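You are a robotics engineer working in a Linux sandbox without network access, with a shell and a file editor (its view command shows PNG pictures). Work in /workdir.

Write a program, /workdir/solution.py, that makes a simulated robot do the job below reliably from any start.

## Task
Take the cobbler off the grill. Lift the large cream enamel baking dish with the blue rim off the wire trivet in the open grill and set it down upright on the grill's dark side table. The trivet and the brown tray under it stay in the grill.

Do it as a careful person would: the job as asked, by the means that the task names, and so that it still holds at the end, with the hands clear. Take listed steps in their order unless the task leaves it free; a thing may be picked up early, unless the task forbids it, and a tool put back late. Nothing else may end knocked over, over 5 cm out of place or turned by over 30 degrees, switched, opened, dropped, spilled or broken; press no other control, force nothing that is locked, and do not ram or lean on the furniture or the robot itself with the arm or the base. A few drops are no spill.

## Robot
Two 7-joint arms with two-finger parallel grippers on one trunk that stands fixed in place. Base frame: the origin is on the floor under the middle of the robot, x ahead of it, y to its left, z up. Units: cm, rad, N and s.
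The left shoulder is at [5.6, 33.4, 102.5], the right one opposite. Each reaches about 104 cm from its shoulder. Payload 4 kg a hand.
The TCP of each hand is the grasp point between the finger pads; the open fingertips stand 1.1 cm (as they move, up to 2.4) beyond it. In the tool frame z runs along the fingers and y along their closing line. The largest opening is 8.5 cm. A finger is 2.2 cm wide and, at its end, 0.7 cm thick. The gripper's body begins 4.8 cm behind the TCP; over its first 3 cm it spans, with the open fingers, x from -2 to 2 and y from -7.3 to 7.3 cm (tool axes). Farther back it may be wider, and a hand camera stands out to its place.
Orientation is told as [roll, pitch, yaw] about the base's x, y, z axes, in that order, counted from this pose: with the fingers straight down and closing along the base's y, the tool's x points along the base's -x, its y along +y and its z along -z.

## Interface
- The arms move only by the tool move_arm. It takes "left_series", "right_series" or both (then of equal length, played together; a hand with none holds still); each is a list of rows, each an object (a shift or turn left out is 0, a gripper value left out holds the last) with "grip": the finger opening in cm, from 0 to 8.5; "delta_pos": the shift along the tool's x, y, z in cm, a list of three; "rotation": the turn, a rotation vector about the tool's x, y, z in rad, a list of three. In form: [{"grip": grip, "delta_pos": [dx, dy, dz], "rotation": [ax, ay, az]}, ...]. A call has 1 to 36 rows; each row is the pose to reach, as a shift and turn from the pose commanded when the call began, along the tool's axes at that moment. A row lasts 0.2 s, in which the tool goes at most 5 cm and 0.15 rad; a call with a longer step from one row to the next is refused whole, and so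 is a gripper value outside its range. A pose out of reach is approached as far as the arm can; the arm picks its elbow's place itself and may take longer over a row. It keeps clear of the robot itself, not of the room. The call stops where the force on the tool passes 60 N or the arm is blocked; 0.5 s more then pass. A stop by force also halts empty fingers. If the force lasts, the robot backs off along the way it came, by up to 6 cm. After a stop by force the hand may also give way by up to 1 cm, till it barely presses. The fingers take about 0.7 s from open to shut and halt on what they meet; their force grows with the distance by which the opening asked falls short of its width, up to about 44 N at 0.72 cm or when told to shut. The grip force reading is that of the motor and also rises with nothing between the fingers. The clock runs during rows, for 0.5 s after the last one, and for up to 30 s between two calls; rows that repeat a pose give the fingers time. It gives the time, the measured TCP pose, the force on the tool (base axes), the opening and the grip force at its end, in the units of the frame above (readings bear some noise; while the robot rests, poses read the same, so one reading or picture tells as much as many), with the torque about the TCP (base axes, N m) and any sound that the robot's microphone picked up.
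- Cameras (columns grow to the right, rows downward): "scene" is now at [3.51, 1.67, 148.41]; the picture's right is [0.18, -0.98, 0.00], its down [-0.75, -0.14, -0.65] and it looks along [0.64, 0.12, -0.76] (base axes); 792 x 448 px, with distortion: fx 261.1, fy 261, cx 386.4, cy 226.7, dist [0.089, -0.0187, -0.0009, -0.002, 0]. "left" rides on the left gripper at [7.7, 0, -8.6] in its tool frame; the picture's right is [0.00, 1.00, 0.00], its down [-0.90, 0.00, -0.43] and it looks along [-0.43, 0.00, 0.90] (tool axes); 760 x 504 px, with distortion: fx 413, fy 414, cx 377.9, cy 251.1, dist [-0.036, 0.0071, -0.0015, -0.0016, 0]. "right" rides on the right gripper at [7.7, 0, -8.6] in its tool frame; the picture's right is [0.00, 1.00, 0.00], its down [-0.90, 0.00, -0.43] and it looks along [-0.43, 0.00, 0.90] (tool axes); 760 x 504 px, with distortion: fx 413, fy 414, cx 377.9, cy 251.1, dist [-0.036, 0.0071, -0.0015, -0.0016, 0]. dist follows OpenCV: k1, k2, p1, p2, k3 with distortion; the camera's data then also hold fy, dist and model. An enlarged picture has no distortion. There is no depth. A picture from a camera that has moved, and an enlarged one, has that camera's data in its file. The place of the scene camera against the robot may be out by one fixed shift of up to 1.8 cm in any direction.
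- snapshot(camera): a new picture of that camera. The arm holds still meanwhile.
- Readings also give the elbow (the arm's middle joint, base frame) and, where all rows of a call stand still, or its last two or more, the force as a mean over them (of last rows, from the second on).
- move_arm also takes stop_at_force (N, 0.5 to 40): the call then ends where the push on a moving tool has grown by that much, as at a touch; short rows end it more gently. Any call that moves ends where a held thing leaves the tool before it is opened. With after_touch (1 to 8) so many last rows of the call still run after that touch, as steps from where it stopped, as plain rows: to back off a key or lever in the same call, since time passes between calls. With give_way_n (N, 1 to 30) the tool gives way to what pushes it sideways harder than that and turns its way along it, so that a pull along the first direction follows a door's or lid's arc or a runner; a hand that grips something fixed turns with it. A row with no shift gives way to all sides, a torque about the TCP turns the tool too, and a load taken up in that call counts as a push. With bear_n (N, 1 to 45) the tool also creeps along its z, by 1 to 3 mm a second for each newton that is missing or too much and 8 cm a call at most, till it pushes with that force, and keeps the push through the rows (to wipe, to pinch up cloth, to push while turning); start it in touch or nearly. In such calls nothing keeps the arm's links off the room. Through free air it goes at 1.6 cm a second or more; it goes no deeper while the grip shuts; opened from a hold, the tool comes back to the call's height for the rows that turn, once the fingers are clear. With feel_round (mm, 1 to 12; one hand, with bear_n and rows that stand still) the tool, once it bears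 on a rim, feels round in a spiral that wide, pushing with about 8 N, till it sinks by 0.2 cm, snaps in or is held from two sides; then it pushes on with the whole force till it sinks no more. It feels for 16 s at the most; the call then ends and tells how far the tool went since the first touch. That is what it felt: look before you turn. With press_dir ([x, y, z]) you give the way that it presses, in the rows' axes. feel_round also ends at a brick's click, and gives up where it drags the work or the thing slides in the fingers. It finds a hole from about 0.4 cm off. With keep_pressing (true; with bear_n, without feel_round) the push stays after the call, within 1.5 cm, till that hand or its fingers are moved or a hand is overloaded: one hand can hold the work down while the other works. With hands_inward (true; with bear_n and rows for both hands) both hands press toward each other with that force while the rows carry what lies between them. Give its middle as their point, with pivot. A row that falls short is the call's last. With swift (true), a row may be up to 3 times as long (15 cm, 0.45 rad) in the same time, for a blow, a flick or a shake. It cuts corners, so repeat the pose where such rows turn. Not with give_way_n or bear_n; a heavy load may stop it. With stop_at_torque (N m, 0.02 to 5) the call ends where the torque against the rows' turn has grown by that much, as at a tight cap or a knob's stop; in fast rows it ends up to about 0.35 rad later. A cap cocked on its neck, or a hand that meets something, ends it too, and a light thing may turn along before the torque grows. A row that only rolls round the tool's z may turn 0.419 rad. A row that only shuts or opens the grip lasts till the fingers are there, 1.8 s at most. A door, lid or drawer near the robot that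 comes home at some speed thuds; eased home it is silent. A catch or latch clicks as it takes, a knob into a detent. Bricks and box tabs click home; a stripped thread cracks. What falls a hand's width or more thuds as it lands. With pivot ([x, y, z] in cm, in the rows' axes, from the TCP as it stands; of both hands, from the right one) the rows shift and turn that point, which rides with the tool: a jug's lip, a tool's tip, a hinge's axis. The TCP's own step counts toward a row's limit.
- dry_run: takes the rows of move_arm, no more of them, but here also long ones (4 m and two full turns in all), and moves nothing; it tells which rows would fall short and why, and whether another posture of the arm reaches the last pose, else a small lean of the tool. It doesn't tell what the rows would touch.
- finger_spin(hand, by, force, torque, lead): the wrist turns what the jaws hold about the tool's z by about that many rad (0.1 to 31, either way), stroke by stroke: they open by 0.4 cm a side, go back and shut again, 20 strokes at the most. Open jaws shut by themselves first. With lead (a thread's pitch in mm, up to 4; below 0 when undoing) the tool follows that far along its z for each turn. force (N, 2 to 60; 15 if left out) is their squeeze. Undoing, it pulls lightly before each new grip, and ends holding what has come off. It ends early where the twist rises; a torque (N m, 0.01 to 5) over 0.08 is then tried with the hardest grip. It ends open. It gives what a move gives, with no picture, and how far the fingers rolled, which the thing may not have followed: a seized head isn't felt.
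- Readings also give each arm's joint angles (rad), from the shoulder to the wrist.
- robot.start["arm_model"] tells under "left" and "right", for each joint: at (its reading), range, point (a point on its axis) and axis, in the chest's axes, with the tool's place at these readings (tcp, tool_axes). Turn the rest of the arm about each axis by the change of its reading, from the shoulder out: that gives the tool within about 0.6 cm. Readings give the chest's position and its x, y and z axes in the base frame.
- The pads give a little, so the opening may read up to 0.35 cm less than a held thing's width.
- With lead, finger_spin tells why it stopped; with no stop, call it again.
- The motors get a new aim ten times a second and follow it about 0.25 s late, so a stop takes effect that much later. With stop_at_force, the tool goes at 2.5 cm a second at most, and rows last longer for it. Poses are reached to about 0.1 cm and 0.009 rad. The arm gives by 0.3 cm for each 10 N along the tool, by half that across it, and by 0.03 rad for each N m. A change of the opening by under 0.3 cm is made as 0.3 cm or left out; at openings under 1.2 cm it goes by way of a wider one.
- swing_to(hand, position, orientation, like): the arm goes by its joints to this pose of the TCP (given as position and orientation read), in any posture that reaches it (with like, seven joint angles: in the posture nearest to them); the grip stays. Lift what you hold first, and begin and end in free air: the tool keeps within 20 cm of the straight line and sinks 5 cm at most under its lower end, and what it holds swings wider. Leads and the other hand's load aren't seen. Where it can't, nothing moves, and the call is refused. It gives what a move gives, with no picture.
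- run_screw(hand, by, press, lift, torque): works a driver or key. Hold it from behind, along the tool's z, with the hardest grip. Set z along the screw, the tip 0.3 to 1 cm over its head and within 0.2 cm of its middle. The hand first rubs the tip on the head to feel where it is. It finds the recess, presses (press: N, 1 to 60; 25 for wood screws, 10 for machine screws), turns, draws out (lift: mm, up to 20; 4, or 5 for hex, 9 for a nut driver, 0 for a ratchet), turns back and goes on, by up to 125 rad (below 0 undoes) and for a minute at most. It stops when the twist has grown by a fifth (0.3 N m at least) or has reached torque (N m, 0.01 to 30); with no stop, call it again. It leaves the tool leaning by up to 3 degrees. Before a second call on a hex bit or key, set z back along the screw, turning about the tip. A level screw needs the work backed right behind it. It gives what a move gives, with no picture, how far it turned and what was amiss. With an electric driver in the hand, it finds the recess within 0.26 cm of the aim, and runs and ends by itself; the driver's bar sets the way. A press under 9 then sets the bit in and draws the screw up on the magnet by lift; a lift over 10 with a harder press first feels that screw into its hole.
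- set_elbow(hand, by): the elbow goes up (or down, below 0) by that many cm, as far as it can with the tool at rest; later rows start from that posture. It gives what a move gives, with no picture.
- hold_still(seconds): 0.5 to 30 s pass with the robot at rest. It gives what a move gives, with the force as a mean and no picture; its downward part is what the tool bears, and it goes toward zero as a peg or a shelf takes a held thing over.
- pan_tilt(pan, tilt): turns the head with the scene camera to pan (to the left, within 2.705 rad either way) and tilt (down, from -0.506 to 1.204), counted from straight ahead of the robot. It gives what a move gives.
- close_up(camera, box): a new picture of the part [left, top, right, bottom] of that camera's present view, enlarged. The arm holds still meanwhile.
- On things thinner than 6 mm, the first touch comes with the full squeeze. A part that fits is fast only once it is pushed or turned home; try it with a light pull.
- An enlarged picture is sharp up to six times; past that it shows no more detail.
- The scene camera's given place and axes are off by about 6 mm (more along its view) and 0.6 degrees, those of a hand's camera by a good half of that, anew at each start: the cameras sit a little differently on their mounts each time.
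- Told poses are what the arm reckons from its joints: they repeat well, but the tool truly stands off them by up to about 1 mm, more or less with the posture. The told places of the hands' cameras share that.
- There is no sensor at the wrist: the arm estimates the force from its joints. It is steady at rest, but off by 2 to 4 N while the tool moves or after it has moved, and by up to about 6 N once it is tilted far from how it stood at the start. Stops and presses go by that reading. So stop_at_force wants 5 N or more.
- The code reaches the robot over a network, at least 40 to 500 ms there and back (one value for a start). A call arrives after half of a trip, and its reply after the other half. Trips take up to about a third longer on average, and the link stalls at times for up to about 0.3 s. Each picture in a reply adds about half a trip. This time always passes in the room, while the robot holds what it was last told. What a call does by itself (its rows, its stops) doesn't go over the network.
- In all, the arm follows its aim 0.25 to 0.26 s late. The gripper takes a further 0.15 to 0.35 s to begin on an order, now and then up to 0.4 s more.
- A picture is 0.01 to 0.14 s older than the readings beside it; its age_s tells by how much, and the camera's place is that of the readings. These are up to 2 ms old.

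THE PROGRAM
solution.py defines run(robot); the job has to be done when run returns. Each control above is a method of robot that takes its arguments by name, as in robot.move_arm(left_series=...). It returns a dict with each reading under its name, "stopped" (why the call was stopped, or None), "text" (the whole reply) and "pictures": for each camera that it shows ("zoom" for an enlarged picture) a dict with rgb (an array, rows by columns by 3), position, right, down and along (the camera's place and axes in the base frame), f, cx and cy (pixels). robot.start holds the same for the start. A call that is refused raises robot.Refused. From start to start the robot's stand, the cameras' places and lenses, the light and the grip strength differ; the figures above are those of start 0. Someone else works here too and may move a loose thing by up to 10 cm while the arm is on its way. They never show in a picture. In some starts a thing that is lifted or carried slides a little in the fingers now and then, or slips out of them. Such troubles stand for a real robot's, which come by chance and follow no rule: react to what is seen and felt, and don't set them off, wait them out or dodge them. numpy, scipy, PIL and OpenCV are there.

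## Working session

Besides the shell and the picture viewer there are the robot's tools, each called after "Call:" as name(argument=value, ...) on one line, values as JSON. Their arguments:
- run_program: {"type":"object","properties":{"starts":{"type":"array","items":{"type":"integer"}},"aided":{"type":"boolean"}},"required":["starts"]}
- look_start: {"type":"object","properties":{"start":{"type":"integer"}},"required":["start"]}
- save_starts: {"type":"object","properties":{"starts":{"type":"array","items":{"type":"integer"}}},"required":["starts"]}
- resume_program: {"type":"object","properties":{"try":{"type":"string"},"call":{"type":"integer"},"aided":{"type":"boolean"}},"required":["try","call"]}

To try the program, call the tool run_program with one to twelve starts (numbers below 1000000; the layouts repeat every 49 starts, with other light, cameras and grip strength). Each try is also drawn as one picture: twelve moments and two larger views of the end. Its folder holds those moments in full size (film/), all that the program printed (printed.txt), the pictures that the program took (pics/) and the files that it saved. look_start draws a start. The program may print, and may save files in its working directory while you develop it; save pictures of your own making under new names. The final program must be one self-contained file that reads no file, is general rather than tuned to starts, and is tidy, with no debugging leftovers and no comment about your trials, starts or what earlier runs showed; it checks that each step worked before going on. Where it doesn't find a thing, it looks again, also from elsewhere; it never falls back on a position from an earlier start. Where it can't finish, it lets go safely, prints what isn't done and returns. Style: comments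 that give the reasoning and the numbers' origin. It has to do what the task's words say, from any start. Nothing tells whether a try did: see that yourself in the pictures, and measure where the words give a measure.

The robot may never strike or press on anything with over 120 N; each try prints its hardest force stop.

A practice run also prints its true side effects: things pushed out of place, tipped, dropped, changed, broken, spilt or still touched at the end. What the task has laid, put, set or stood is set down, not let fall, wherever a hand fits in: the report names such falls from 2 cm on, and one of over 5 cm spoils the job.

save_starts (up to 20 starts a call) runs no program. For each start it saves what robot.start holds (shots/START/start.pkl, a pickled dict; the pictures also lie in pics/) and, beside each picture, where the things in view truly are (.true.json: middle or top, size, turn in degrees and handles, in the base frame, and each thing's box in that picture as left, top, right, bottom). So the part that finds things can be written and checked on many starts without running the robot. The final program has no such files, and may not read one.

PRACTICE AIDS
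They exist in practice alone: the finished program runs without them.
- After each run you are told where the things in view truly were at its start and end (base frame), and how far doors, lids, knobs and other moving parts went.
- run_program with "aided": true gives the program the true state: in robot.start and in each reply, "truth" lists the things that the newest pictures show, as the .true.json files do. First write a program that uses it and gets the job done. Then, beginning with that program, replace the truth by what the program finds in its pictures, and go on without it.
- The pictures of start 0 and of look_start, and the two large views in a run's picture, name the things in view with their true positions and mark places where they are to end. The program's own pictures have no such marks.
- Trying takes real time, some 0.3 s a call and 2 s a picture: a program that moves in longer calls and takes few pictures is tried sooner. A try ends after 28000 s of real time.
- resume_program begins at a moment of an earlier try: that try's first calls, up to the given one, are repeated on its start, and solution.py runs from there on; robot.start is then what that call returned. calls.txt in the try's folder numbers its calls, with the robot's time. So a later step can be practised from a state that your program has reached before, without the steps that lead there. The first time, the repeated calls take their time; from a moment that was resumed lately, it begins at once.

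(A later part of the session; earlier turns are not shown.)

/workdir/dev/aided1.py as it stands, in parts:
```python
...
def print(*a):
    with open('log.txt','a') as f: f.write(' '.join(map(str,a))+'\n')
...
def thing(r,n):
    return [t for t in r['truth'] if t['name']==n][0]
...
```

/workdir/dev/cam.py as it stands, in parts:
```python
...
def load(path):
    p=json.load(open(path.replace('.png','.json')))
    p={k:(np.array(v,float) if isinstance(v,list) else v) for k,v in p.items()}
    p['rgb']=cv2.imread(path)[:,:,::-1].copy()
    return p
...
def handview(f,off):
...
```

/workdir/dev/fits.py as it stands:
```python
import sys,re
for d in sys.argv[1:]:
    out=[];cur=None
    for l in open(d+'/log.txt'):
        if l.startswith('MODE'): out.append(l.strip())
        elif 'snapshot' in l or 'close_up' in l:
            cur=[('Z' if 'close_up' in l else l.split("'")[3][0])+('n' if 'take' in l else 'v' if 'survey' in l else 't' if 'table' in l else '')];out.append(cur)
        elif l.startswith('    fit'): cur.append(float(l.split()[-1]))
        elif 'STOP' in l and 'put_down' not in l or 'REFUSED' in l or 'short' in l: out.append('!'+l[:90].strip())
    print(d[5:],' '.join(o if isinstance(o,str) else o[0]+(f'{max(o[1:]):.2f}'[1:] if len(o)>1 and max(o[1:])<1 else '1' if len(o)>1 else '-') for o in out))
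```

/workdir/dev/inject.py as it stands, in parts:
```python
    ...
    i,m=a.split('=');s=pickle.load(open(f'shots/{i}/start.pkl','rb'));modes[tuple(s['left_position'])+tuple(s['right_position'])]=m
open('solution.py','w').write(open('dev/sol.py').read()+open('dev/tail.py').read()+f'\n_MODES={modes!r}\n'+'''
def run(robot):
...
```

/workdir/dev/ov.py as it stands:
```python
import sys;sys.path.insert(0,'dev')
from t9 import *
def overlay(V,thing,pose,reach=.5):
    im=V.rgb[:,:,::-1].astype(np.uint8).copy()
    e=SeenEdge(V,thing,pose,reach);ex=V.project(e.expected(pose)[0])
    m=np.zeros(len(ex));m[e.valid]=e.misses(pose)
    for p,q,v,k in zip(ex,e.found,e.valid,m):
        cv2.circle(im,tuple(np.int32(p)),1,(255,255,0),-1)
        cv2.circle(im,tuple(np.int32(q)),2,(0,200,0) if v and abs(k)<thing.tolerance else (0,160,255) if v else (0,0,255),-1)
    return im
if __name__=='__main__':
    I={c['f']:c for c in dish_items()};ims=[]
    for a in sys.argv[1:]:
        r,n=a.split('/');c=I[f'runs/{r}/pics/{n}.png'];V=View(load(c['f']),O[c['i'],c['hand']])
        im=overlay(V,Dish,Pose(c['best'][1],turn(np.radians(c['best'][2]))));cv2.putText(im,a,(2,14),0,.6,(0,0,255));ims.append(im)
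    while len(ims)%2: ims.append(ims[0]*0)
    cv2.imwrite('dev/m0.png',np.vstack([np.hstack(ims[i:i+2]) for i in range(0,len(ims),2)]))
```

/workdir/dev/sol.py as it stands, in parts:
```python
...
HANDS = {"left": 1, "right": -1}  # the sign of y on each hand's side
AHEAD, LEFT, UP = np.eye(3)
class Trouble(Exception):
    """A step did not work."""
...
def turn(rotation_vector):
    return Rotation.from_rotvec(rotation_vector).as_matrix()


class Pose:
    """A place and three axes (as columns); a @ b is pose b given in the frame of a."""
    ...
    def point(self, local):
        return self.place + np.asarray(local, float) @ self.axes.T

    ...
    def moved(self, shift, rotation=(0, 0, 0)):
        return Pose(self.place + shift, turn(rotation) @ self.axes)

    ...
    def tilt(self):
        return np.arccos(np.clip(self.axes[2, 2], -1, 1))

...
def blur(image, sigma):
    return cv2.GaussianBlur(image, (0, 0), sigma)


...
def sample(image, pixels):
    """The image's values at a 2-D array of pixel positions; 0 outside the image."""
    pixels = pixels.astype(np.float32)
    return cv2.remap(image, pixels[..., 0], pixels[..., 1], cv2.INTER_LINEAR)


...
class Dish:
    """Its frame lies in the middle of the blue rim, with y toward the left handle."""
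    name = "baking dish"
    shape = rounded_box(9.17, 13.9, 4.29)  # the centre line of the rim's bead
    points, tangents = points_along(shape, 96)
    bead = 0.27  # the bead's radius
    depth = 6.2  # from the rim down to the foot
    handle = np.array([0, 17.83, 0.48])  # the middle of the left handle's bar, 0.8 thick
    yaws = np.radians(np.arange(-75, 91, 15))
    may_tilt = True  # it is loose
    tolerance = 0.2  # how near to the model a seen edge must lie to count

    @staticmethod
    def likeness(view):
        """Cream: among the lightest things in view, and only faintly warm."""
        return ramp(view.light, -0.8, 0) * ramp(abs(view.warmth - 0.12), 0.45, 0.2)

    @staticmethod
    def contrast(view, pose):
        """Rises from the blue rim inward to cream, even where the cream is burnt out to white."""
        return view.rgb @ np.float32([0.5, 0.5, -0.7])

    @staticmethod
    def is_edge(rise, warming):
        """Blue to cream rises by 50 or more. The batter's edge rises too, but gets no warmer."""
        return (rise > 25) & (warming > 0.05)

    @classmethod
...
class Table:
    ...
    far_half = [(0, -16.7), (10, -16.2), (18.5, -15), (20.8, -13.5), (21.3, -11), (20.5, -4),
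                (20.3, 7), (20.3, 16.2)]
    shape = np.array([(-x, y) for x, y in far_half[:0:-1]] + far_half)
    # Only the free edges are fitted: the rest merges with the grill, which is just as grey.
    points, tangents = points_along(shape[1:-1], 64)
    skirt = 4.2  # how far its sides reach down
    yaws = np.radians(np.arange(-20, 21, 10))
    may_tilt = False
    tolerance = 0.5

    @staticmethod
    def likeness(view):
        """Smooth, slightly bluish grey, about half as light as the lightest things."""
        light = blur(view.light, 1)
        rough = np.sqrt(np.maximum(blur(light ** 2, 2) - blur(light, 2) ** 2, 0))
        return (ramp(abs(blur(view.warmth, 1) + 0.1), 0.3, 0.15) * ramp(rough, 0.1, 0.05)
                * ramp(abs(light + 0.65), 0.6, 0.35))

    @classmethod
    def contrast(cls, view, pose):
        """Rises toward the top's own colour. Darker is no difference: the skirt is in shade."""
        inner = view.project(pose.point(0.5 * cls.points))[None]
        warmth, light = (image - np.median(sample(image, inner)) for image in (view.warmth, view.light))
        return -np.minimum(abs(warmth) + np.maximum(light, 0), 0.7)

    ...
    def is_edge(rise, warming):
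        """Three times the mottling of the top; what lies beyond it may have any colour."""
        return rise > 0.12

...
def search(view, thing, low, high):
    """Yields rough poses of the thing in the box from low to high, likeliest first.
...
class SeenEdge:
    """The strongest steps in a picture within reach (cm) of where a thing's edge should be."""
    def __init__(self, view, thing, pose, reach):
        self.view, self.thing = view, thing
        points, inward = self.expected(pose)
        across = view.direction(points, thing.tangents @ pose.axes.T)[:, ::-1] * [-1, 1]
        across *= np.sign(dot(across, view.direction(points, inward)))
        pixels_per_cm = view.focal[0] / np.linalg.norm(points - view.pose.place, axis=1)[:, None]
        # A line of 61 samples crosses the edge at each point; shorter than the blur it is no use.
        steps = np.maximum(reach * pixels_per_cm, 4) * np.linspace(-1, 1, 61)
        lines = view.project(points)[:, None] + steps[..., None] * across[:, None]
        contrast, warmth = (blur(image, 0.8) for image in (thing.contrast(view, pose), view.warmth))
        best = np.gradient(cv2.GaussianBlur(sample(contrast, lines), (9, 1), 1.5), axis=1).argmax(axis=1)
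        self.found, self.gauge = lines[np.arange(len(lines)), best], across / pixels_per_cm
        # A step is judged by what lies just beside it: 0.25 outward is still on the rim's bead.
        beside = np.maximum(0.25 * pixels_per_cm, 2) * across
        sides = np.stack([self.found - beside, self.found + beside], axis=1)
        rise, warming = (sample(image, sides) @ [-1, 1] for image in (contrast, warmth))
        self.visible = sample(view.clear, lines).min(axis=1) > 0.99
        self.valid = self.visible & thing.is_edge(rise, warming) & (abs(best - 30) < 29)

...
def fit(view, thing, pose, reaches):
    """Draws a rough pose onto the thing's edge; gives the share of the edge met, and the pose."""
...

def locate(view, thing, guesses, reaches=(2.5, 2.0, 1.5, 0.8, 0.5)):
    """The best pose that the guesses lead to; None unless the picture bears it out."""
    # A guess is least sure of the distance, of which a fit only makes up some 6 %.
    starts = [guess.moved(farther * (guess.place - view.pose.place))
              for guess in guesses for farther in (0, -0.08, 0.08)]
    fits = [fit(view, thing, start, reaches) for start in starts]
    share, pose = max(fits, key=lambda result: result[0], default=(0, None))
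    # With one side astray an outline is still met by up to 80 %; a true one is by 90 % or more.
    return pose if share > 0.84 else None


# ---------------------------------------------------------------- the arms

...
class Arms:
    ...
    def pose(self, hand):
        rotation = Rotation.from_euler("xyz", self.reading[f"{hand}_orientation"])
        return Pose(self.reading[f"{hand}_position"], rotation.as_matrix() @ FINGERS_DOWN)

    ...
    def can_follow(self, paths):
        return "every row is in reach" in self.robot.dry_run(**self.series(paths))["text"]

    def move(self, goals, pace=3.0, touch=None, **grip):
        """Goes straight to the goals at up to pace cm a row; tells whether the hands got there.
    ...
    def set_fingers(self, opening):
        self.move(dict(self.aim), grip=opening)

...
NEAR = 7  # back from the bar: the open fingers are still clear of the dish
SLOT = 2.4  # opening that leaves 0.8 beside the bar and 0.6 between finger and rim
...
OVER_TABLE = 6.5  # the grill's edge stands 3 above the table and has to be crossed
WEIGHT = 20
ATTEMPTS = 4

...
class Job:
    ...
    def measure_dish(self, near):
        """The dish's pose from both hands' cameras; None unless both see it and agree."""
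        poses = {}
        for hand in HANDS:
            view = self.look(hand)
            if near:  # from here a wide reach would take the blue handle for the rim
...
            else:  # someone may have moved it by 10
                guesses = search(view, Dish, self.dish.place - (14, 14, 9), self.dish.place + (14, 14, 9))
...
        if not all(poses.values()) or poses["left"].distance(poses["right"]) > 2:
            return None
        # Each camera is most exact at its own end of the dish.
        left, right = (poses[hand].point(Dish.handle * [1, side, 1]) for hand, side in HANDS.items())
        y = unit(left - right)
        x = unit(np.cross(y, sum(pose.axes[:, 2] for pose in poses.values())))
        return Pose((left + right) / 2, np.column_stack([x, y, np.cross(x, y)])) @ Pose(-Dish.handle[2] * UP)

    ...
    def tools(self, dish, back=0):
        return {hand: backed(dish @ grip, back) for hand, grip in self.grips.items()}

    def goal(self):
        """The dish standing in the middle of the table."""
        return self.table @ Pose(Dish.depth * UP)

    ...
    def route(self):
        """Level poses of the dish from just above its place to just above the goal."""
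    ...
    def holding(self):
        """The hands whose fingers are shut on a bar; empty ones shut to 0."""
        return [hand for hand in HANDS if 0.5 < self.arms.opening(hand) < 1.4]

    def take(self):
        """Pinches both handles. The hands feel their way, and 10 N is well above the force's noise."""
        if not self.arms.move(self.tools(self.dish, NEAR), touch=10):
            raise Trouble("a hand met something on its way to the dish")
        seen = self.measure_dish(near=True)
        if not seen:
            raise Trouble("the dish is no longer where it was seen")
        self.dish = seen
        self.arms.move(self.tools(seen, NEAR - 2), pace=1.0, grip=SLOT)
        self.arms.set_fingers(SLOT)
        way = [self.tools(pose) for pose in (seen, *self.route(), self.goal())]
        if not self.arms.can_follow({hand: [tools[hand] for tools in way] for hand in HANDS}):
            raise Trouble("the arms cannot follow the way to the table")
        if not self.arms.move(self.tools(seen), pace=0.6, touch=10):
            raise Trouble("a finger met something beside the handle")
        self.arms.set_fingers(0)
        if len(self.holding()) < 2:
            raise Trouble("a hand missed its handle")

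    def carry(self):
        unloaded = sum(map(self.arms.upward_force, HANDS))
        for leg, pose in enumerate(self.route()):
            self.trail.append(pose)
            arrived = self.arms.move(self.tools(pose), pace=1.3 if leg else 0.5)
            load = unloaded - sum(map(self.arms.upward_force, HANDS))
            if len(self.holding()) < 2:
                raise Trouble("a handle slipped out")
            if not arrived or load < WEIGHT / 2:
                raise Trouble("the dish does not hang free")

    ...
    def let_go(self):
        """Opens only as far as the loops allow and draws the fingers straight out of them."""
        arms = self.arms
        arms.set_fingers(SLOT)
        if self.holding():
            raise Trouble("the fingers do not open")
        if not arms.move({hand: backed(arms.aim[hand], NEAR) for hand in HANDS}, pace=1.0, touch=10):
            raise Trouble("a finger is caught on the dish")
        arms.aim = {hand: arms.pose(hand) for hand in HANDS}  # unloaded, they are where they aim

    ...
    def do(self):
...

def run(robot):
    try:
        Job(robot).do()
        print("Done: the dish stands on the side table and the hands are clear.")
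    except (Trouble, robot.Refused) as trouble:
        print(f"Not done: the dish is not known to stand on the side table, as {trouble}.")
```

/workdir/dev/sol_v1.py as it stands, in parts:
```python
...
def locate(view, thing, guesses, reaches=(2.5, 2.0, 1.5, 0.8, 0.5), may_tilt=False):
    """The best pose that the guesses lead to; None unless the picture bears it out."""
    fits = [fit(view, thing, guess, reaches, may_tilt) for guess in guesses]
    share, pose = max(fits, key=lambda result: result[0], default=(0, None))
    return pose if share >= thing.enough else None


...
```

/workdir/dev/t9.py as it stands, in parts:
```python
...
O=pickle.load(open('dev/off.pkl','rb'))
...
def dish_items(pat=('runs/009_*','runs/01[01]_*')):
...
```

```bash
cd /workdir; python dev/fits.py runs/012_*; grep -v "^    fit" runs/012_start14/log.txt | cut -c1-200
```

```text
012_start13 sv- Zv1 sv- Zv.98 rt.95 l1 r.98 ln1 rn.99 l.99 r.98
012_start14 sv- Zv1 sv- Zv.98 rt.95 l.98 r.98 ln.99 rn.88 l1 r.94
012_start15 sv- Zv1 sv- Zv.98 rt.95 l.98 r.97 ln1 rn1 l.99 r.98
012_start16 sv- Zv1 sv- Zv.98 rt.98 l.99 r1 ln1 rn.99 l.99 r.99
012_start17 sv- Zv1 sv- Zv.95 rt.97 l.99 r.97 ln.99 rn1 l1 r.98
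012_start18 sv- Zv1 sv- Zv.97 rt.94 l.99 r.99 ln1 rn1 l1 r1
012_start19 sv- Zv1 sv- Zv.98 rt.95 l.99 r.98 ln.99 rn.99 l.99 r.97
012_start20 sv- Zv1 sv- Zv.95 rt.91 l.98 r1 ln.99 rn1 l.99 r1
012_start21 sv- Zv1 sv- Zv.95 rt.97 l.98 r.97 ln1 rn1 l.98 r1
012_start22 sv- Zv1 sv- Zv.97 rt.97 l.98 r.98 ln1 rn1 l.99 r1
012_start23 sv- Zv1 sv- Zv.98 rt.95 l.99 r.98 ln1 rn1 l1 r.98
012_start24 sv- Zv1 sv- Zv.98 rt.92 l.99 r.97 ln.99 rn1 l.98 r1
1 swing_to swing<park<survey 11.6   | [ 43.41  50.04 121.59] F[-2.  4.  2.] w8.51 q[-0.53 -0.24  0.26  1.85 -0.63  0.97  1.02] | [ 35.16 -13.42 116.49] F[-0.  1. -0.] w8.51 q[ 0.58  0.09 -0.01  1.38  
2 swing_to swing<park<survey 16.8   | [ 43.41  50.   121.55] F[-3.  3. -0.] w8.51 q[-0.53 -0.24  0.26  1.85 -0.64  0.97  1.02] | [ 46.93 -54.04 121.82] F[-0.  1.  1.] w8.51 q[-1.02  0.35  0.04  1.31 -
3 pan_tilt park<survey {'pan': 0.0, 'tilt': 0.72}
4 snapshot look<survey {'camera': 'scene'}
5 close_up close_up<survey {'camera': 'scene', 'box': [140, 167, 352, 243]}
6 snapshot look<survey<measure_table {'camera': 'scene'}
7 close_up close_up<survey<measure_table {'camera': 'scene', 'box': [447, 164, 698, 387]}
8 move_arm measure_table 23.6   | [ 43.4   50.01 121.56] F[-2.  2.  0.] w8.51 | [ 45.44 -50.97 124.05] F[1. 1. 2.] w8.51
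9 snapshot look<measure_table {'camera': 'right'}
10 swing_to swing<face_dish 30.5   | [ 43.4   50.01 121.55] F[-2.  2.  0.] w8.51 q[-0.53 -0.24  0.26  1.85 -0.63  0.97  1.02] | [ 60.63   0.74 113.89] F[ 0. -0.  3.] w8.51 q[ 0.37  0.28  0.    1.64 -0
11 swing_to swing<face_dish 33.8   | [ 60.28  55.64 114.11] F[-0.  3. -1.] w8.51 q[-0.85  0.63 -0.05  1.07 -0.89  1.56  0.63] | [ 60.63   0.74 113.9 ] F[-0.  1.  1.] w8.51 q[ 0.37  0.28  0.    1.64 -0
12 snapshot look<measure_dish<face_dish {'camera': 'left'}
13 snapshot look<measure_dish<face_dish {'camera': 'right'}
14 move_arm take 43.5   | [ 66.55  49.43 103.45] F[ 1.  4. -1.] w8.51 | [ 67.19   5.41 103.34] F[-2.  2.  2.] w8.51
15 snapshot look<measure_dish<take {'camera': 'left'}
16 snapshot look<measure_dish<take {'camera': 'right'}
17 move_arm take 46.9   | [ 67.71  48.3  102.2 ] F[0. 4. 1.] w2.37 | [ 68.3    6.66 102.27] F[-1.  1.  1.] w2.4
18 move_arm set_fingers<take 48.6   | [ 67.71  48.32 102.25] F[0. 4. 1.] w2.37 | [ 68.35   6.68 102.27] F[-0.  1.  1.] w2.4
19 dry_run every row is in reach
20 move_arm take 53.0   | [70.37 45.36 99.2 ] F[1. 4. 0.] w2.37 | [70.93  9.67 99.27] F[0. 2. 1.] w2.4
21 move_arm set_fingers<take 55.1   | [70.33 45.47 99.08] F[-0.  7.  1.] w0.8 | [70.91  9.79 99.37] F[1. 3. 3.] w0.8
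22 move_arm carry 58.9   | [ 70.37  45.41 102.12] F[ 0.  5. -8.] w0.8 | [ 70.91   9.71 102.26] F[  0.  -0. -10.] w0.8
23 move_arm carry 63.4   | [ 70.37  30.82 102.23] F[  0.   6. -10.] w0.8 | [ 70.69  -5.26 102.33] F[-0. -2. -8.] w0.83
24 move_arm carry 68.0   | [ 70.37  16.21 102.17] F[ -1.   7. -10.] w0.8 | [ 70.58 -19.89 102.37] F[ 1. -1. -8.] w0.83
25 move_arm carry 72.5   | [ 70.35   1.54 102.15] F[  0.   7. -10.] w0.8 | [ 70.32 -34.52 102.36] F[-0. -0. -8.] w0.83
26 move_arm carry 77.1   | [ 70.21 -13.13 101.93] F[  1.   8. -10.] w0.8 | [ 70.1  -49.24 102.34] F[ 0. -1. -9.] w0.83
27 move_arm put_down 81.9   | [ 70.25 -13.13  98.54] F[ 1.  6. -9.] w0.8 | [ 70.13 -49.24  98.87] F[-1. -5. -8.] w0.83
28 move_arm put_down 86.6   | [ 70.32 -13.18  95.12] F[-0.  7. -8.] w0.8 | [ 70.19 -49.25  95.59] F[-0. -3. -5.] w0.83
29 move_arm put_down 89.0 STOP stopped in row 7 (right hand): the force on the tool changed by as muc  | [ 70.3  -13.3   95.06] F[ 0.  4. -9.] w0.8 | [ 70.2  -49.4   95.58] F[ 0.  0. -6.] w0.83
30 move_arm put_down 90.8   | [ 70.37 -13.19  95.08] F[ 1.  4. -4.] w0.8 | [ 70.21 -49.31  95.58] F[ 2.  1. -1.] w0.83
31 move_arm put_down 92.5   | [ 70.36 -13.19  95.08] F[3. 4. 2.] w0.8 | [ 70.21 -49.31  95.58] F[3. 1. 0.] w0.83
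32 move_arm set_fingers<let_go 96.2   | [ 70.24 -13.17  95.08] F[0. 4. 1.] w2.43 | [ 70.2  -49.25  95.37] F[-1.  2.  1.] w2.37
33 move_arm let_go 100.4   | [66.6  -9.   98.87] F[ 1.  4. -1.] w2.43 | [ 66.47 -53.44  99.41] F[-0.  1.  1.] w2.37
34 move_arm face_dish 102.6   | [ 61.86  -3.68 107.26] F[-1.  3. -0.] w8.51 | [ 61.69 -58.52 107.18] F[1. 1. 1.] w8.51
35 snapshot look<measure_dish<face_dish {'camera': 'left'}
36 snapshot look<measure_dish<face_dish {'camera': 'right'}
```

View /workdir/runs/012_start21/film.png

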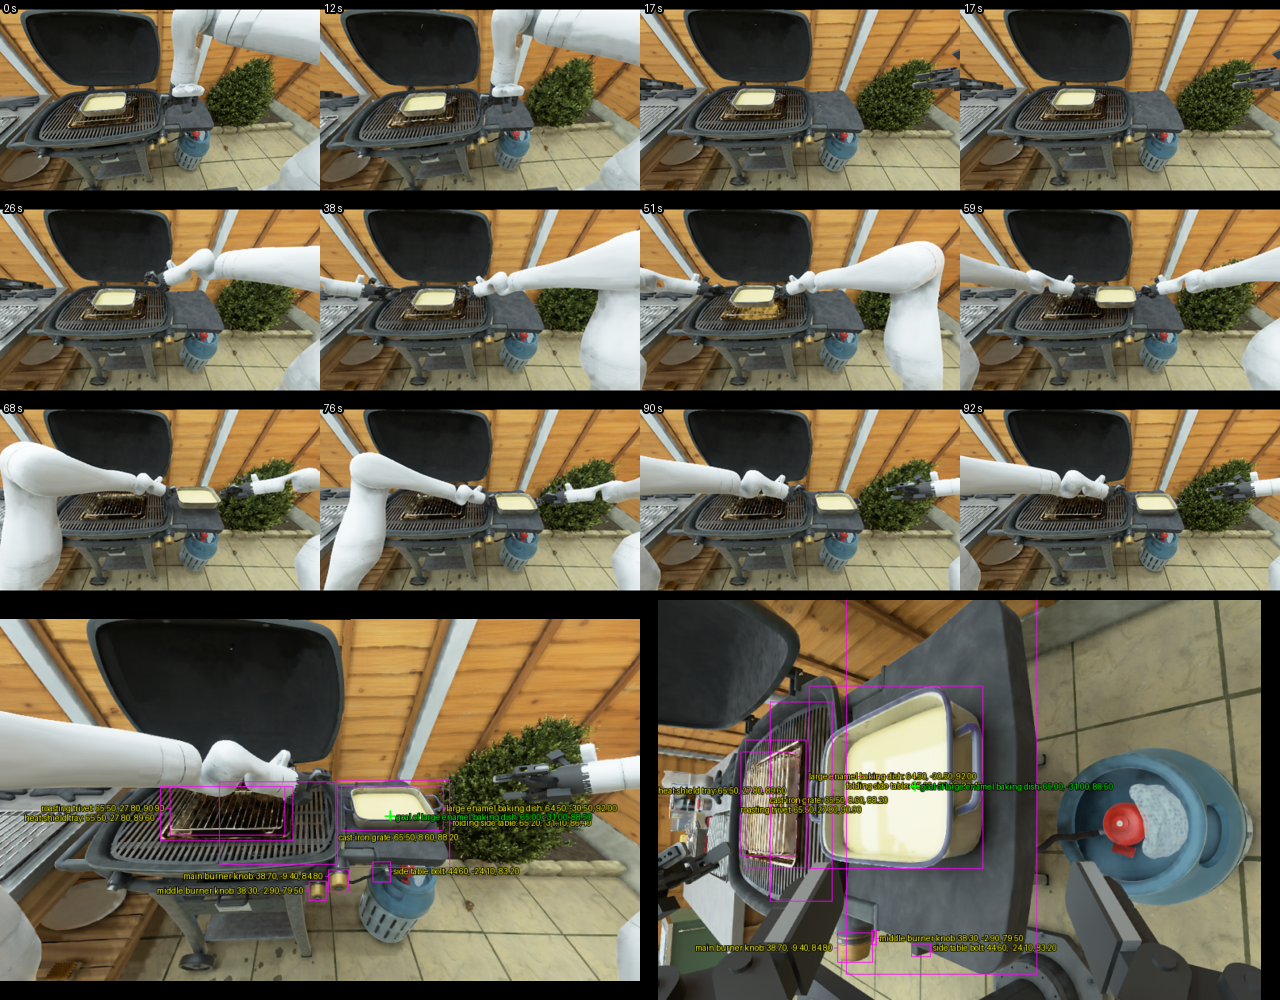

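```bash
cd /workdir && cat > dev/t12.py <<'EOF'
import sys;sys.path.insert(0,'dev')
from ov import *
from cam import handview
I=dish_items(sys.argv[1:]);I.sort(key=lambda c:c['best'][3]);ims=[]
for c in I[:2]:
    p=load(f"{c['d']}/pics/000_{c['hand']}.png")
    V=handview(c['f'],O[c['i'],c['hand']]);print(c['f'],c['best'])
    sh,p=fit(V,Dish,Pose(c['best'][1],turn(np.radians(c['best'][2]))),(.7,.5));ims.append(overlay(V,Dish,p))
    e=SeenEdge(V,Dish,p,.5);C=blur(Dish.contrast(V,p),.8);W=blur(V.warmth,.8);g=e.gauge;ppc=1/np.linalg.norm(g,axis=1,keepdims=True);b=np.maximum(.25*ppc,2)*g*ppc
    S=np.stack([e.found-b,e.found+b],1);bad=e.visible&~e.valid
    print(sh,'rise',(sample(C,S)@[-1,1])[bad],'warm',(sample(W,S)@[-1,1])[bad])
cv2.imwrite('dev/m0.png',np.hstack(ims))
EOF
python dev/t12.py 'runs/012_*'
```

```text
runs/012_start14/pics/021_right.png (array([70.65, 29.9 , 97.76]), array([70.92, 27.39, 98.98]), array([ 0.72,  0.05, -0.07]), 0.88)
0.8441558441558441 rise [34.43 51.02 42.38 43.91 45.26 40.64 38.7  39.47 46.78 49.69] warm [-0.04  0.04 -0.06 -0.03 -0.02 -0.06 -0.07 -0.09  0.   -0.  ]
runs/012_start14/pics/049_right.png (array([ 70.22, -31.13,  94.14]), array([ 70.75, -31.32,  94.9 ]), array([ 1.  , -0.03, -0.73]), 0.94)
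0.9042553191489362 rise [56.11 60.18 37.85 36.95 41.12 41.01] warm [-0.   -0.07  0.05 -0.03  0.05  0.05]
```

View /workdir/dev/m0.png

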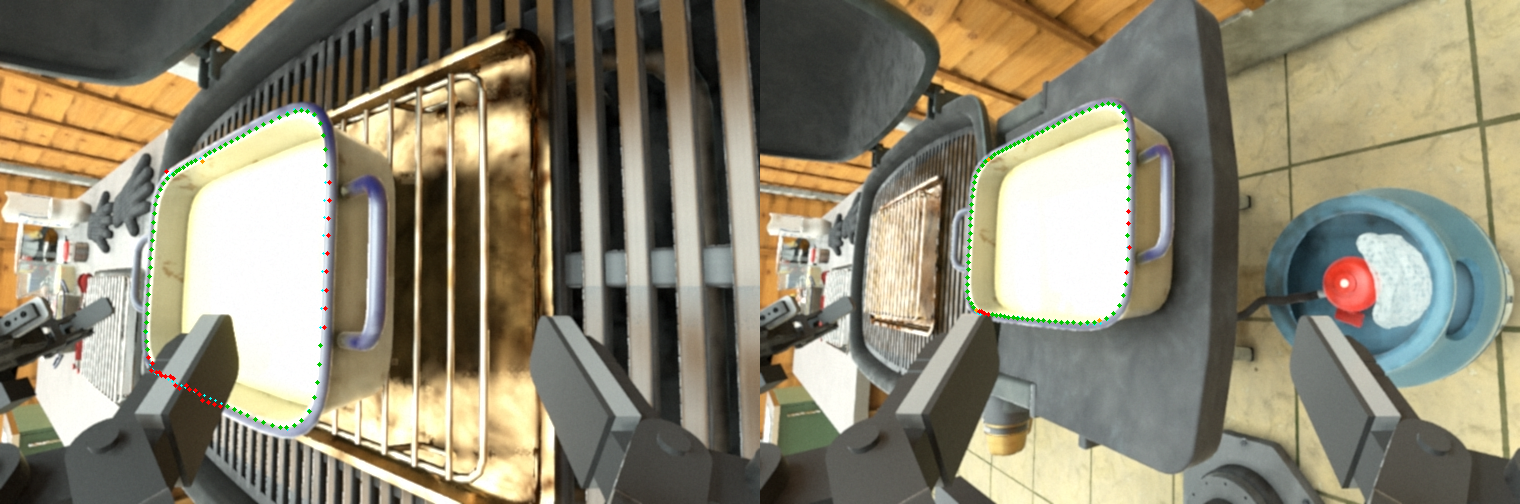

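```bash
cd /workdir && python - <<'EOF'
s=open('dev/sol.py').read()
def rep(a,b):
    global s
    assert s.count(a)==1,a
    s=s.replace(a,b)
rep('''    def is_edge(rise, warming):
        """Blue to cream rises by 50 or more. The batter's edge rises too, but gets no warmer."""
        return (rise > 25) & (warming > 0.05)
''','''    def is_edge(view, sides, rise):
        """Blue to cream rises by 35 or more. The batter's edge rises too, but gets no warmer."""
        warming = sample(blur(view.warmth, 0.8), sides) @ [-1, 1]
        burnt_out = sample(view.rgb, sides)[:, 1].min(axis=1) > 240  # white tells no warmth
        return (rise > 25) & ((warming > 0.05) | burnt_out)
''')
rep('''    def is_edge(rise, warming):
        """Three''','''    def is_edge(view, sides, rise):
        """Three''')
rep('''        contrast, warmth = (blur(image, 0.8) for image in (thing.contrast(view, pose), view.warmth))
''','''        contrast = blur(thing.contrast(view, pose), 0.8)
''')
rep('''        rise, warming = (sample(image, sides) @ [-1, 1] for image in (contrast, warmth))
''','''        rise = sample(contrast, sides) @ [-1, 1]
''')
rep('thing.is_edge(rise, warming)','thing.is_edge(view, sides, rise)')
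rep('''must lie to count
''','''must lie to count
    enough = 0.75  # the share that must count; lenient, since two cameras have to agree as well
''')
rep('''    tolerance = 0.5
''','''    tolerance = 0.5
    enough = 0.84  # with one of its three edges astray, up to 0.8 would still count
''')
rep('''    # With one side astray an outline is still met by up to 80 %; a true one is by 90 % or more.
    return pose if share > 0.84 else None
''','''    return pose if share >= thing.enough else None
''')
open('dev/sol.py','w').write(s)
EOF
python dev/t12.py 'runs/012_*'
cat > dev/t13.py <<'EOF'
# all dish views: best share, and how well the batter's edge does as a false rim
import sys;sys.path.insert(0,'dev')
from t9 import *
from cam import handview
from multiprocessing import Pool
cv2.setNumThreads(1)
I=dish_items(sys.argv[1:])
def gap(a,b): return np.linalg.norm(a.point(Dish.points)-b.point(Dish.points),axis=1).max()
def work(k):
    c=I[k];V=handview(c['f'],O[c['i'],c['hand']]);g0=Pose(c['fits'][0][0]);sg=HANDS[c['hand']]
    if c['near']: G=[Pose(c['fits'][0][0],turn(np.radians(c['best'][2])))];R=(1,.7,.5)
    else: G=[g0,*search(V,Dish,g0.place-(14,14,9),g0.place+(14,14,9))];R=(2.5,2,1.5,.8,.5)
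    F=[fit(V,Dish,g.moved(d*(g.place-V.pose.place)),R) for g in G for d in(0,-.08,.08)]
    sh,p=max(F,key=lambda x:x[0]);F.append(fit(V,Dish,p.moved(np.array([1,-4.3*sg,-4.9])),(1,.7,.5)))
    w=max([s for s,q in F if gap(p,q)>1.5 and gap(p@Pose((0,0,0),turn(np.pi*UP)),q)>1.5],default=0)
    return sh,w,sum(gap(p,q)<1 for s,q in F),c['near'],c['f'][5:],np.degrees(p.tilt())
if __name__=='__main__':
    with Pool(2) as p: R=p.map(work,range(len(I)))
    print(len(R));print('least',[(round(r[0],2),r[4]) for r in sorted(R)[:6]])
    print('margin',[(round(r[0],2),round(r[1],2),r[4]) for r in sorted(R,key=lambda r:r[0]-r[1])[:6]])
    print('hits',[(r[2],r[4]) for r in sorted(R,key=lambda r:r[2])[:6]])
EOF
time OMP_NUM_THREADS=1 OPENBLAS_NUM_THREADS=1 python dev/t13.py 'runs/009_*' 'runs/01[012]_*' | sed 's/np.float64//g;s/np.int64//g'
```

```text
runs/012_start14/pics/021_right.png (array([70.65, 29.9 , 97.76]), array([70.92, 27.39, 98.98]), array([ 0.72,  0.05, -0.07]), 0.88)
0.961038961038961 rise [] warm []
runs/012_start14/pics/049_right.png (array([ 70.22, -31.13,  94.14]), array([ 70.75, -31.32,  94.9 ]), array([ 1.  , -0.03, -0.73]), 0.94)
0.9574468085106383 rise [56.74 60.48] warm [-0.01 -0.07]
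238
least [((0.9), '011_start1/pics/061_left.png'), ((0.91), '011_start12/pics/080_right.png'), ((0.92), '011_start11/pics/077_left.png'), ((0.93), '011_start12/pics/057_left.png'), ((0.93), '011_start12/pics/079_left.png'), ((0.93), '011_start12/pics/068_left.png')]
margin [((1.0), (0.95), '010_start1/pics/020_right.png'), ((1.0), (0.91), '010_start1/pics/019_left.png'), ((1.0), (0.89), '010_start8/pics/016_right.png'), ((1.0), (0.88), '012_start24/pics/019_left.png'), ((0.9), (0.78), '011_start1/pics/061_left.png'), ((0.96), (0.81), '011_start10/pics/084_left.png')]
hits [((2), '010_start1/pics/019_left.png'), ((2), '010_start1/pics/020_right.png'), ((2), '010_start8/pics/016_right.png'), ((2), '011_start4/pics/053_right.png'), ((2), '012_start24/pics/019_left.png'), ((3), '009_start0/pics/019_left.png')]
real	1m34.143s
user	2m54.740s
sys	0m0.996s
```

```bash
cd /workdir && python - <<'EOF'
s=open('dev/sol.py').read()
def rep(a,b):
    global s
    assert s.count(a)==1,a
    s=s.replace(a,b)
a=s.index('def locate(');b=s.index('# ---------------------------------------------------------------- the arms')
s=s[:a]+'''def locate(view, thing, guesses):
    """The best pose that rough guesses lead to; None unless the picture bears it out."""
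    # A guess is least sure of the distance, of which a fit only makes up some 6 %.
    starts = [guess.moved(farther * (guess.place - view.pose.place))
              for guess in guesses for farther in (0, -0.08, 0.08)]
    fits = [fit(view, thing, start, reaches=(2.5, 2.0, 1.5, 0.8, 0.5)) for start in starts]
    share, pose = max(fits, key=lambda result: result[0], default=(0, None))
    return pose if share >= thing.enough else None


def refine(view, thing, known):
    """Like locate, for a pose known to 1 cm. The short reach keeps to the edges found before."""
    share, pose = fit(view, thing, known, reaches=(1.0, 0.7, 0.5))
    return pose if share >= thing.enough else None


'''+s[b:]
rep('''            if near:  # from here a wide reach would take the blue handle for the rim
                poses[hand] = locate(view, Dish, [self.dish], reaches=(1.0, 0.7, 0.5))
''','''            if near:
                poses[hand] = refine(view, Dish, self.dish)
''')
open('dev/sol.py','w').write(s)
EOF
python dev/inject.py 2=slant:56 3=slip:1,left,right 12=slip:3,left 6=moved:10,0,0 8=moved:-7,7,0.3 && python -c "import solution"
```

```text
(no output)
```

Call:
run_program(starts=[2,3,12,6,8], aided=true)

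```text
start 2: the program ran to its end; ended at 95 s after 36 calls; force stops 0; side effects: none; picture: runs/013_start2/film.png
truly, at the start (base frame, cm): large enamel baking dish middle [65.5, 27.8, 96.1], turned -90.0 degrees; grill side table top [65.0, -31.0, 88.5], turned -90.0 degrees; igniter button middle [40.0, 60.0, 81.2], slid to -0.0 (shut 0.0, open 0.6); main burner knob middle [38.6, -9.4, 84.8], turned to 0.0 degrees (shut 0.0, open 160.0); side table bolt middle [44.6, -24.1, 83.2], slid to -0.0 (shut 0.0, open 8.6); middle burner knob middle [38.3, -2.9, 79.5], turned to 0.0 degrees (shut 0.0, open 160.0); cast-iron grate middle [65.5, 47.0, 88.2], turned -90.0 degrees
truly, at the end (base frame, cm): large enamel baking dish middle [65.3, -31.1, 92.0], turned -89.0 degrees; grill side table top [65.0, -31.0, 88.5], turned -90.0 degrees; main burner knob middle [38.6, -9.4, 84.8], turned to 0.0 degrees (shut 0.0, open 160.0); cast-iron grate middle [65.5, 8.6, 88.2], turned -90.0 degrees; side table bolt middle [44.6, -24.1, 83.2], slid to 0.0 (shut 0.0, open 8.6); middle burner knob middle [38.3, -2.9, 79.5], turned to 0.0 degrees (shut 0.0, open 160.0); folding side table middle [65.2, -31.1, 86.4], turned to 0.2 degrees (shut 88.0, open 0.0); roasting trivet middle [65.5, 27.8, 90.9], turned -90.0 degrees; heat-shield tray middle [65.5, 27.8, 89.6], turned -90.0 degrees
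truly, parts that move: igniter button slides from 0 (shut) to 6 (open) mm: -0 at the start, -0 to -0 on the way, -0 at the end; main burner knob turns from 0 (shut) to 160 (open) degrees: 0 at the start, 0 to 0 on the way, 0 at the end; side table bolt slides from 0 (shut) to 86 (open) mm: -0 at the start, -0 to -0 on the way, 0 at the end; middle burner knob turns from 0 (shut) to 160 (open) degrees: 0 at the start, 0 to 0 on the way, 0 at the end; folding side table turns from 88 (shut) to 0 (open) degrees: 0.2 at the start, 0.2 to 0.2 on the way, 0.2 at the end; grease drawer slides from 0 (shut) to 240 (open) mm: 0 at the start, 0 to 0 on the way, 0 at the end; grill lid turns from 0 (shut) to 88 (open) degrees: 88 at the start, 88 to 88 on the way, 88 at the end; gas regulator switch turns from 0 (shut) to 90 (open) degrees: 0 at the start, 0 to 0 on the way, 0 at the end
Done: the dish stands on the side table and the hands are clear.

start 3: the program ran to its end; ended at 146 s after 55 calls; force stops 0; side effects: none; picture: runs/013_start3/film.png
truly, at the start (base frame, cm): large enamel baking dish middle [70.5, 32.8, 96.1], turned -90.0 degrees; grill side table top [70.0, -26.0, 88.5], turned -90.0 degrees; igniter button middle [45.0, 65.0, 81.2], slid to -0.0 (shut 0.0, open 0.6); main burner knob middle [43.7, -4.4, 84.8], turned to 0.0 degrees (shut 0.0, open 160.0); side table bolt middle [49.6, -19.1, 83.2], slid to -0.0 (shut 0.0, open 8.6); middle burner knob middle [43.3, 2.1, 79.5], turned to 0.0 degrees (shut 0.0, open 160.0)
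truly, at the end (base frame, cm): large enamel baking dish middle [69.6, -26.3, 92.0], turned -89.0 degrees; grill side table top [70.0, -26.0, 88.5], turned -90.0 degrees; cast-iron grate middle [70.5, 13.6, 88.2], turned -90.0 degrees; main burner knob middle [43.7, -4.4, 84.8], turned to 0.0 degrees (shut 0.0, open 160.0); middle burner knob middle [43.3, 2.1, 79.5], turned to 0.0 degrees (shut 0.0, open 160.0); side table bolt middle [49.6, -19.1, 83.2], slid to 0.0 (shut 0.0, open 8.6); folding side table middle [70.2, -26.1, 86.4], turned to 0.2 degrees (shut 88.0, open 0.0); roasting trivet middle [70.5, 32.8, 90.9], turned -90.0 degrees; heat-shield tray middle [70.5, 32.8, 89.6], turned -90.0 degrees
truly, parts that move: igniter button slides from 0 (shut) to 6 (open) mm: -0 at the start, -0 to -0 on the way, -0 at the end; main burner knob turns from 0 (shut) to 160 (open) degrees: 0 at the start, 0 to 0 on the way, 0 at the end; side table bolt slides from 0 (shut) to 86 (open) mm: -0 at the start, -0 to -0 on the way, 0 at the end; middle burner knob turns from 0 (shut) to 160 (open) degrees: 0 at the start, 0 to 0 on the way, 0 at the end; folding side table turns from 88 (shut) to 0 (open) degrees: 0.2 at the start, 0.2 to 0.2 on the way, 0.2 at the end; grease drawer slides from 0 (shut) to 240 (open) mm: 0 at the start, 0 to 0 on the way, 0 at the end; grill lid turns from 0 (shut) to 88 (open) degrees: 88 at the start, 88 to 88 on the way, 88 at the end; gas regulator switch turns from 0 (shut) to 90 (open) degrees: 0 at the start, 0 to 0 on the way, 0 at the end
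Breaking off this attempt: a handle slipped out.
Done: the dish stands on the side table and the hands are clear.

start 12: the program ran to its end; ended at 144 s after 57 calls; force stops 0; side effects: none; picture: runs/013_start12/film.png
truly, at the start (base frame, cm): large enamel baking dish middle [65.5, 27.8, 96.1], turned -90.0 degrees; grill side table top [65.0, -31.0, 88.5], turned -90.0 degrees; main burner knob middle [38.6, -9.4, 84.8], turned to 0.0 degrees (shut 0.0, open 160.0); side table bolt middle [44.6, -24.1, 83.2], slid to -0.0 (shut 0.0, open 8.6); igniter button middle [40.0, 60.0, 81.2], slid to -0.0 (shut 0.0, open 0.6); middle burner knob middle [38.3, -2.9, 79.5], turned to 0.0 degrees (shut 0.0, open 160.0)
truly, at the end (base frame, cm): large enamel baking dish middle [65.1, -30.8, 92.0], turned -90.0 degrees; grill side table top [65.0, -31.0, 88.5], turned -90.0 degrees; cast-iron grate middle [65.5, 8.6, 88.2], turned -90.0 degrees; main burner knob middle [38.6, -9.4, 84.8], turned to 0.0 degrees (shut 0.0, open 160.0); middle burner knob middle [38.3, -2.9, 79.5], turned to 0.0 degrees (shut 0.0, open 160.0); side table bolt middle [44.6, -24.1, 83.2], slid to 0.0 (shut 0.0, open 8.6); folding side table middle [65.2, -31.1, 86.4], turned to 0.2 degrees (shut 88.0, open 0.0); roasting trivet middle [65.5, 28.0, 90.9], turned -90.0 degrees; heat-shield tray middle [65.5, 27.8, 89.6], turned -90.0 degrees
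truly, parts that move: main burner knob turns from 0 (shut) to 160 (open) degrees: 0 at the start, 0 to 0 on the way, 0 at the end; side table bolt slides from 0 (shut) to 86 (open) mm: -0 at the start, -0 to -0 on the way, 0 at the end; igniter button slides from 0 (shut) to 6 (open) mm: -0 at the start, -0 to -0 on the way, -0 at the end; middle burner knob turns from 0 (shut) to 160 (open) degrees: 0 at the start, 0 to 0 on the way, 0 at the end; folding side table turns from 88 (shut) to 0 (open) degrees: 0.2 at the start, 0.2 to 0.2 on the way, 0.2 at the end; grease drawer slides from 0 (shut) to 240 (open) mm: 0 at the start, 0 to 0 on the way, 0 at the end; grill lid turns from 0 (shut) to 88 (open) degrees: 88 at the start, 88 to 88 on the way, 88 at the end; gas regulator switch turns from 0 (shut) to 90 (open) degrees: 0 at the start, 0 to 0 on the way, 0 at the end
Breaking off this attempt: a handle slipped out.
Done: the dish stands on the side table and the hands are clear.

start 6: the program ran to its end; ended at 91 s after 38 calls; force stops 0; side effects: none; picture: runs/013_start6/film.png
truly, at the start (base frame, cm): large enamel baking dish middle [70.5, 22.8, 96.1], turned -90.0 degrees; grill side table top [70.0, -36.0, 88.5], turned -90.0 degrees; main burner knob middle [43.6, -14.4, 84.8], turned to 0.0 degrees (shut 0.0, open 160.0); igniter button middle [45.0, 55.0, 81.2], slid to -0.0 (shut 0.0, open 0.6); side table bolt middle [49.6, -29.1, 83.2], slid to -0.0 (shut 0.0, open 8.6); middle burner knob middle [43.3, -7.9, 79.5], turned to 0.0 degrees (shut 0.0, open 160.0); folding side table middle [70.2, -36.1, 86.4], turned to 0.2 degrees (shut 88.0, open 0.0)
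truly, at the end (base frame, cm): large enamel baking dish middle [69.9, -36.4, 92.0], turned -89.0 degrees; grill side table top [70.0, -36.0, 88.5], turned -90.0 degrees; cast-iron grate middle [70.5, 3.6, 88.2], turned -90.0 degrees; main burner knob middle [43.6, -14.4, 84.8], turned to 0.0 degrees (shut 0.0, open 160.0); middle burner knob middle [43.3, -7.9, 79.5], turned to 0.0 degrees (shut 0.0, open 160.0); side table bolt middle [49.6, -29.1, 83.2], slid to 0.0 (shut 0.0, open 8.6); folding side table middle [70.2, -36.1, 86.4], turned to 0.2 degrees (shut 88.0, open 0.0); roasting trivet middle [70.5, 22.8, 90.9], turned -90.0 degrees; heat-shield tray middle [70.5, 22.8, 89.6], turned -90.0 degrees
truly, parts that move: main burner knob turns from 0 (shut) to 160 (open) degrees: 0 at the start, 0 to 0 on the way, 0 at the end; igniter button slides from 0 (shut) to 6 (open) mm: -0 at the start, -0 to -0 on the way, -0 at the end; side table bolt slides from 0 (shut) to 86 (open) mm: -0 at the start, -0 to -0 on the way, 0 at the end; middle burner knob turns from 0 (shut) to 160 (open) degrees: 0 at the start, 0 to 0 on the way, 0 at the end; folding side table turns from 88 (shut) to 0 (open) degrees: 0.2 at the start, 0.2 to 0.3 on the way, 0.2 at the end; grease drawer slides from 0 (shut) to 240 (open) mm: 0 at the start, 0 to 0 on the way, 0 at the end; grill lid turns from 0 (shut) to 88 (open) degrees: 88 at the start, 88 to 88 on the way, 88 at the end; gas regulator switch turns from 0 (shut) to 90 (open) degrees: 0 at the start, 0 to 0 on the way, 0 at the end
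Done: the dish stands on the side table and the hands are clear.

start 8: the program ran to its end; ended at 94 s after 40 calls; force stops 0; side effects: none; picture: runs/013_start8/film.png
truly, at the start (base frame, cm): large enamel baking dish middle [70.5, 32.8, 96.1], turned -90.0 degrees; grill side table top [70.0, -26.0, 88.5], turned -90.0 degrees; igniter button middle [45.0, 65.0, 81.2], slid to -0.0 (shut 0.0, open 0.6); main burner knob middle [43.6, -4.4, 84.8], turned to 0.0 degrees (shut 0.0, open 160.0); side table bolt middle [49.6, -19.1, 83.2], slid to -0.0 (shut 0.0, open 8.6); middle burner knob middle [43.3, 2.1, 79.5], turned to 0.0 degrees (shut 0.0, open 160.0)
truly, at the end (base frame, cm): large enamel baking dish middle [70.3, -26.6, 92.0], turned -90.0 degrees; grill side table top [70.0, -26.0, 88.5], turned -90.0 degrees; cast-iron grate middle [70.5, 13.6, 88.2], turned -90.0 degrees; main burner knob middle [43.6, -4.4, 84.8], turned to 0.0 degrees (shut 0.0, open 160.0); middle burner knob middle [43.3, 2.1, 79.5], turned to 0.0 degrees (shut 0.0, open 160.0); side table bolt middle [49.6, -19.1, 83.2], slid to 0.0 (shut 0.0, open 8.6); folding side table middle [70.2, -26.1, 86.4], turned to 0.2 degrees (shut 88.0, open 0.0); roasting trivet middle [70.5, 32.8, 90.9], turned -90.0 degrees; heat-shield tray middle [70.5, 32.8, 89.6], turned -90.0 degrees
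truly, parts that move: igniter button slides from 0 (shut) to 6 (open) mm: -0 at the start, -0 to -0 on the way, -0 at the end; main burner knob turns from 0 (shut) to 160 (open) degrees: 0 at the start, 0 to 0 on the way, 0 at the end; side table bolt slides from 0 (shut) to 86 (open) mm: -0 at the start, -0 to -0 on the way, 0 at the end; middle burner knob turns from 0 (shut) to 160 (open) degrees: 0 at the start, 0 to 0 on the way, 0 at the end; folding side table turns from 88 (shut) to 0 (open) degrees: 0.2 at the start, 0.2 to 0.3 on the way, 0.2 at the end; grease drawer slides from 0 (shut) to 240 (open) mm: 0 at the start, 0 to 0 on the way, 0 at the end; grill lid turns from 0 (shut) to 88 (open) degrees: 88 at the start, 88 to 88 on the way, 88 at the end; gas regulator switch turns from 0 (shut) to 90 (open) degrees: 0 at the start, 0 to 0 on the way, 0 at the end
Done: the dish stands on the side table and the hands are clear.
```

```bash
cd /workdir && python - <<'EOF'
s=open('dev/sol.py').read()
def rep(a,b):
    global s
    assert s.count(a)==1,a
    s=s.replace(a,b)
a=s.index('    def take(self):');b=s.index('    def carry(self):')
s=s[:a]+'''    def approach(self, back, **manner):
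        if not self.arms.move(self.tools(self.dish, back), **manner):
            raise Trouble("a hand met something on its way to the handle")

    def take(self):
        """Pinches both handles, after a last look from close by and a check of the whole way."""
        self.approach(NEAR, touch=TOUCH)
        seen = self.measure_dish(near=True)
        if not seen:
            raise Trouble("the dish is no longer where it was seen")
        self.dish = seen
        self.approach(NEAR - 2, pace=1.0, grip=SLOT)
        self.arms.set_fingers(SLOT)
        way = [self.tools(pose) for pose in (seen, *self.route(), self.goal())]
        if not self.arms.can_follow({hand: [tools[hand] for tools in way] for hand in HANDS}):
            raise Trouble("the arms cannot follow the way to the table")
        self.approach(0, pace=0.6, touch=TOUCH)
        self.arms.set_fingers(0)
        if len(self.holding()) < 2:
            raise Trouble("a hand missed its handle")

'''+s[b:]
rep('pace=1.0, touch=10)','pace=1.0, touch=TOUCH)')
rep('''WEIGHT = 20
''','''TOUCH = 10  # ends a move near the dish: well above the 4 by which the force reading strays
WEIGHT = 20  # of the full dish
''')
rep('''    def carry(self):
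''','''    def carry(self):
        """Lifts the dish and takes it over the table, slowly enough to keep the batter calm."""
''')
a=s.index('def run(robot):')
s=s[:a]+'''def run(robot):
    job = Job(robot)
    try:
        job.do()
        print("Done: the dish stands on the side table and the hands are clear.")
    except (Trouble, robot.Refused) as trouble:
        print(f"Not done: the dish is not known to stand on the side table, as {trouble}.")
        if job.trail:
            print("It was not let go: it found no support and would have fallen.")
'''
open('dev/sol.py','w').write(s)
EOF
awk 'length>106{print FILENAME": "FNR": "length}' dev/sol.py; python -m pyflakes dev/sol.py 2>&1 | head
```

```text
dev/sol.py: 582: 109
python3.13: No module named pyflakes
```

Call:
save_starts(starts=[49,50,98])

```text
shots/49: start.pkl, pics/000_scene.true.json, pics/000_right.true.json, pics/000_left.true.json
shots/50: start.pkl, pics/000_scene.true.json, pics/000_right.true.json, pics/000_left.true.json
shots/98: start.pkl, pics/000_scene.true.json, pics/000_right.true.json, pics/000_left.true.json
```

```bash
cd /workdir && python - <<'EOF'
import pickle,json,numpy as np
np.set_printoptions(suppress=True,precision=2,linewidth=200)
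L=[]
for i in list(range(49))+[49,50,98]:
    s=pickle.load(open(f'shots/{i}/start.pkl','rb'));t={x['name']:x for x in json.load(open(f'shots/{i}/pics/000_scene.true.json'))['things']}
    v=np.r_[s['left_position'],s['right_position']];L.append(np.r_[v,s['left_joint angles'],s['right_joint angles']])
    if i in(0,1,49,50,98): print(i,v,t['large enamel baking dish']['centre'])
L=np.array(L);print(L.min(0));print(L.max(0))
EOF
sed -n 575,585p dev/sol.py
```

```text
0 [ 30.14  58.13 110.65  42.93 -16.75 113.19] [75.5, 32.8, 96.1]
1 [ 33.59  54.51 116.89  33.81 -16.52 121.1 ] [70.5, 22.8, 96.1]
49 [ 30.43  58.09 118.49  43.06 -16.02 112.2 ] [75.5, 32.8, 96.1]
50 [ 33.48  54.48 110.39  41.76 -19.19 114.11] [70.5, 22.8, 96.1]
98 [ 30.18  58.16 114.87  36.29  -9.99 118.03] [75.5, 32.8, 96.1]
[ 29.85  15.27 108.08  32.76 -23.11 110.39  -1.05   0.07  -0.7    1.27  -0.06   1.4   -2.45  -0.69  -0.35  -1.42   1.22  -0.     1.52   2.42]
[ 43.34  58.25 119.84  44.02  -9.75 121.1   -0.06   0.32   0.67   1.66   0.2    1.78   2.5    2.29   0.38   1.58   1.48   0.37   1.81   2.65]
                poses[hand] = locate(view, Dish, [self.dish, *guesses])
        if not all(poses.values()) or poses["left"].distance(poses["right"]) > 2:
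            return None
        # Each camera is most exact at its own end of the dish.
        left, right = (poses[hand].point(Dish.handle * [1, side, 1]) for hand, side in HANDS.items())
        y = unit(left - right)
        x = unit(np.cross(y, sum(pose.axes[:, 2] for pose in poses.values())))
        return Pose((left + right) / 2, np.column_stack([x, y, np.cross(x, y)])) @ Pose(-Dish.handle[2] * UP)

    # ------------------------------------------------------------ planning
```

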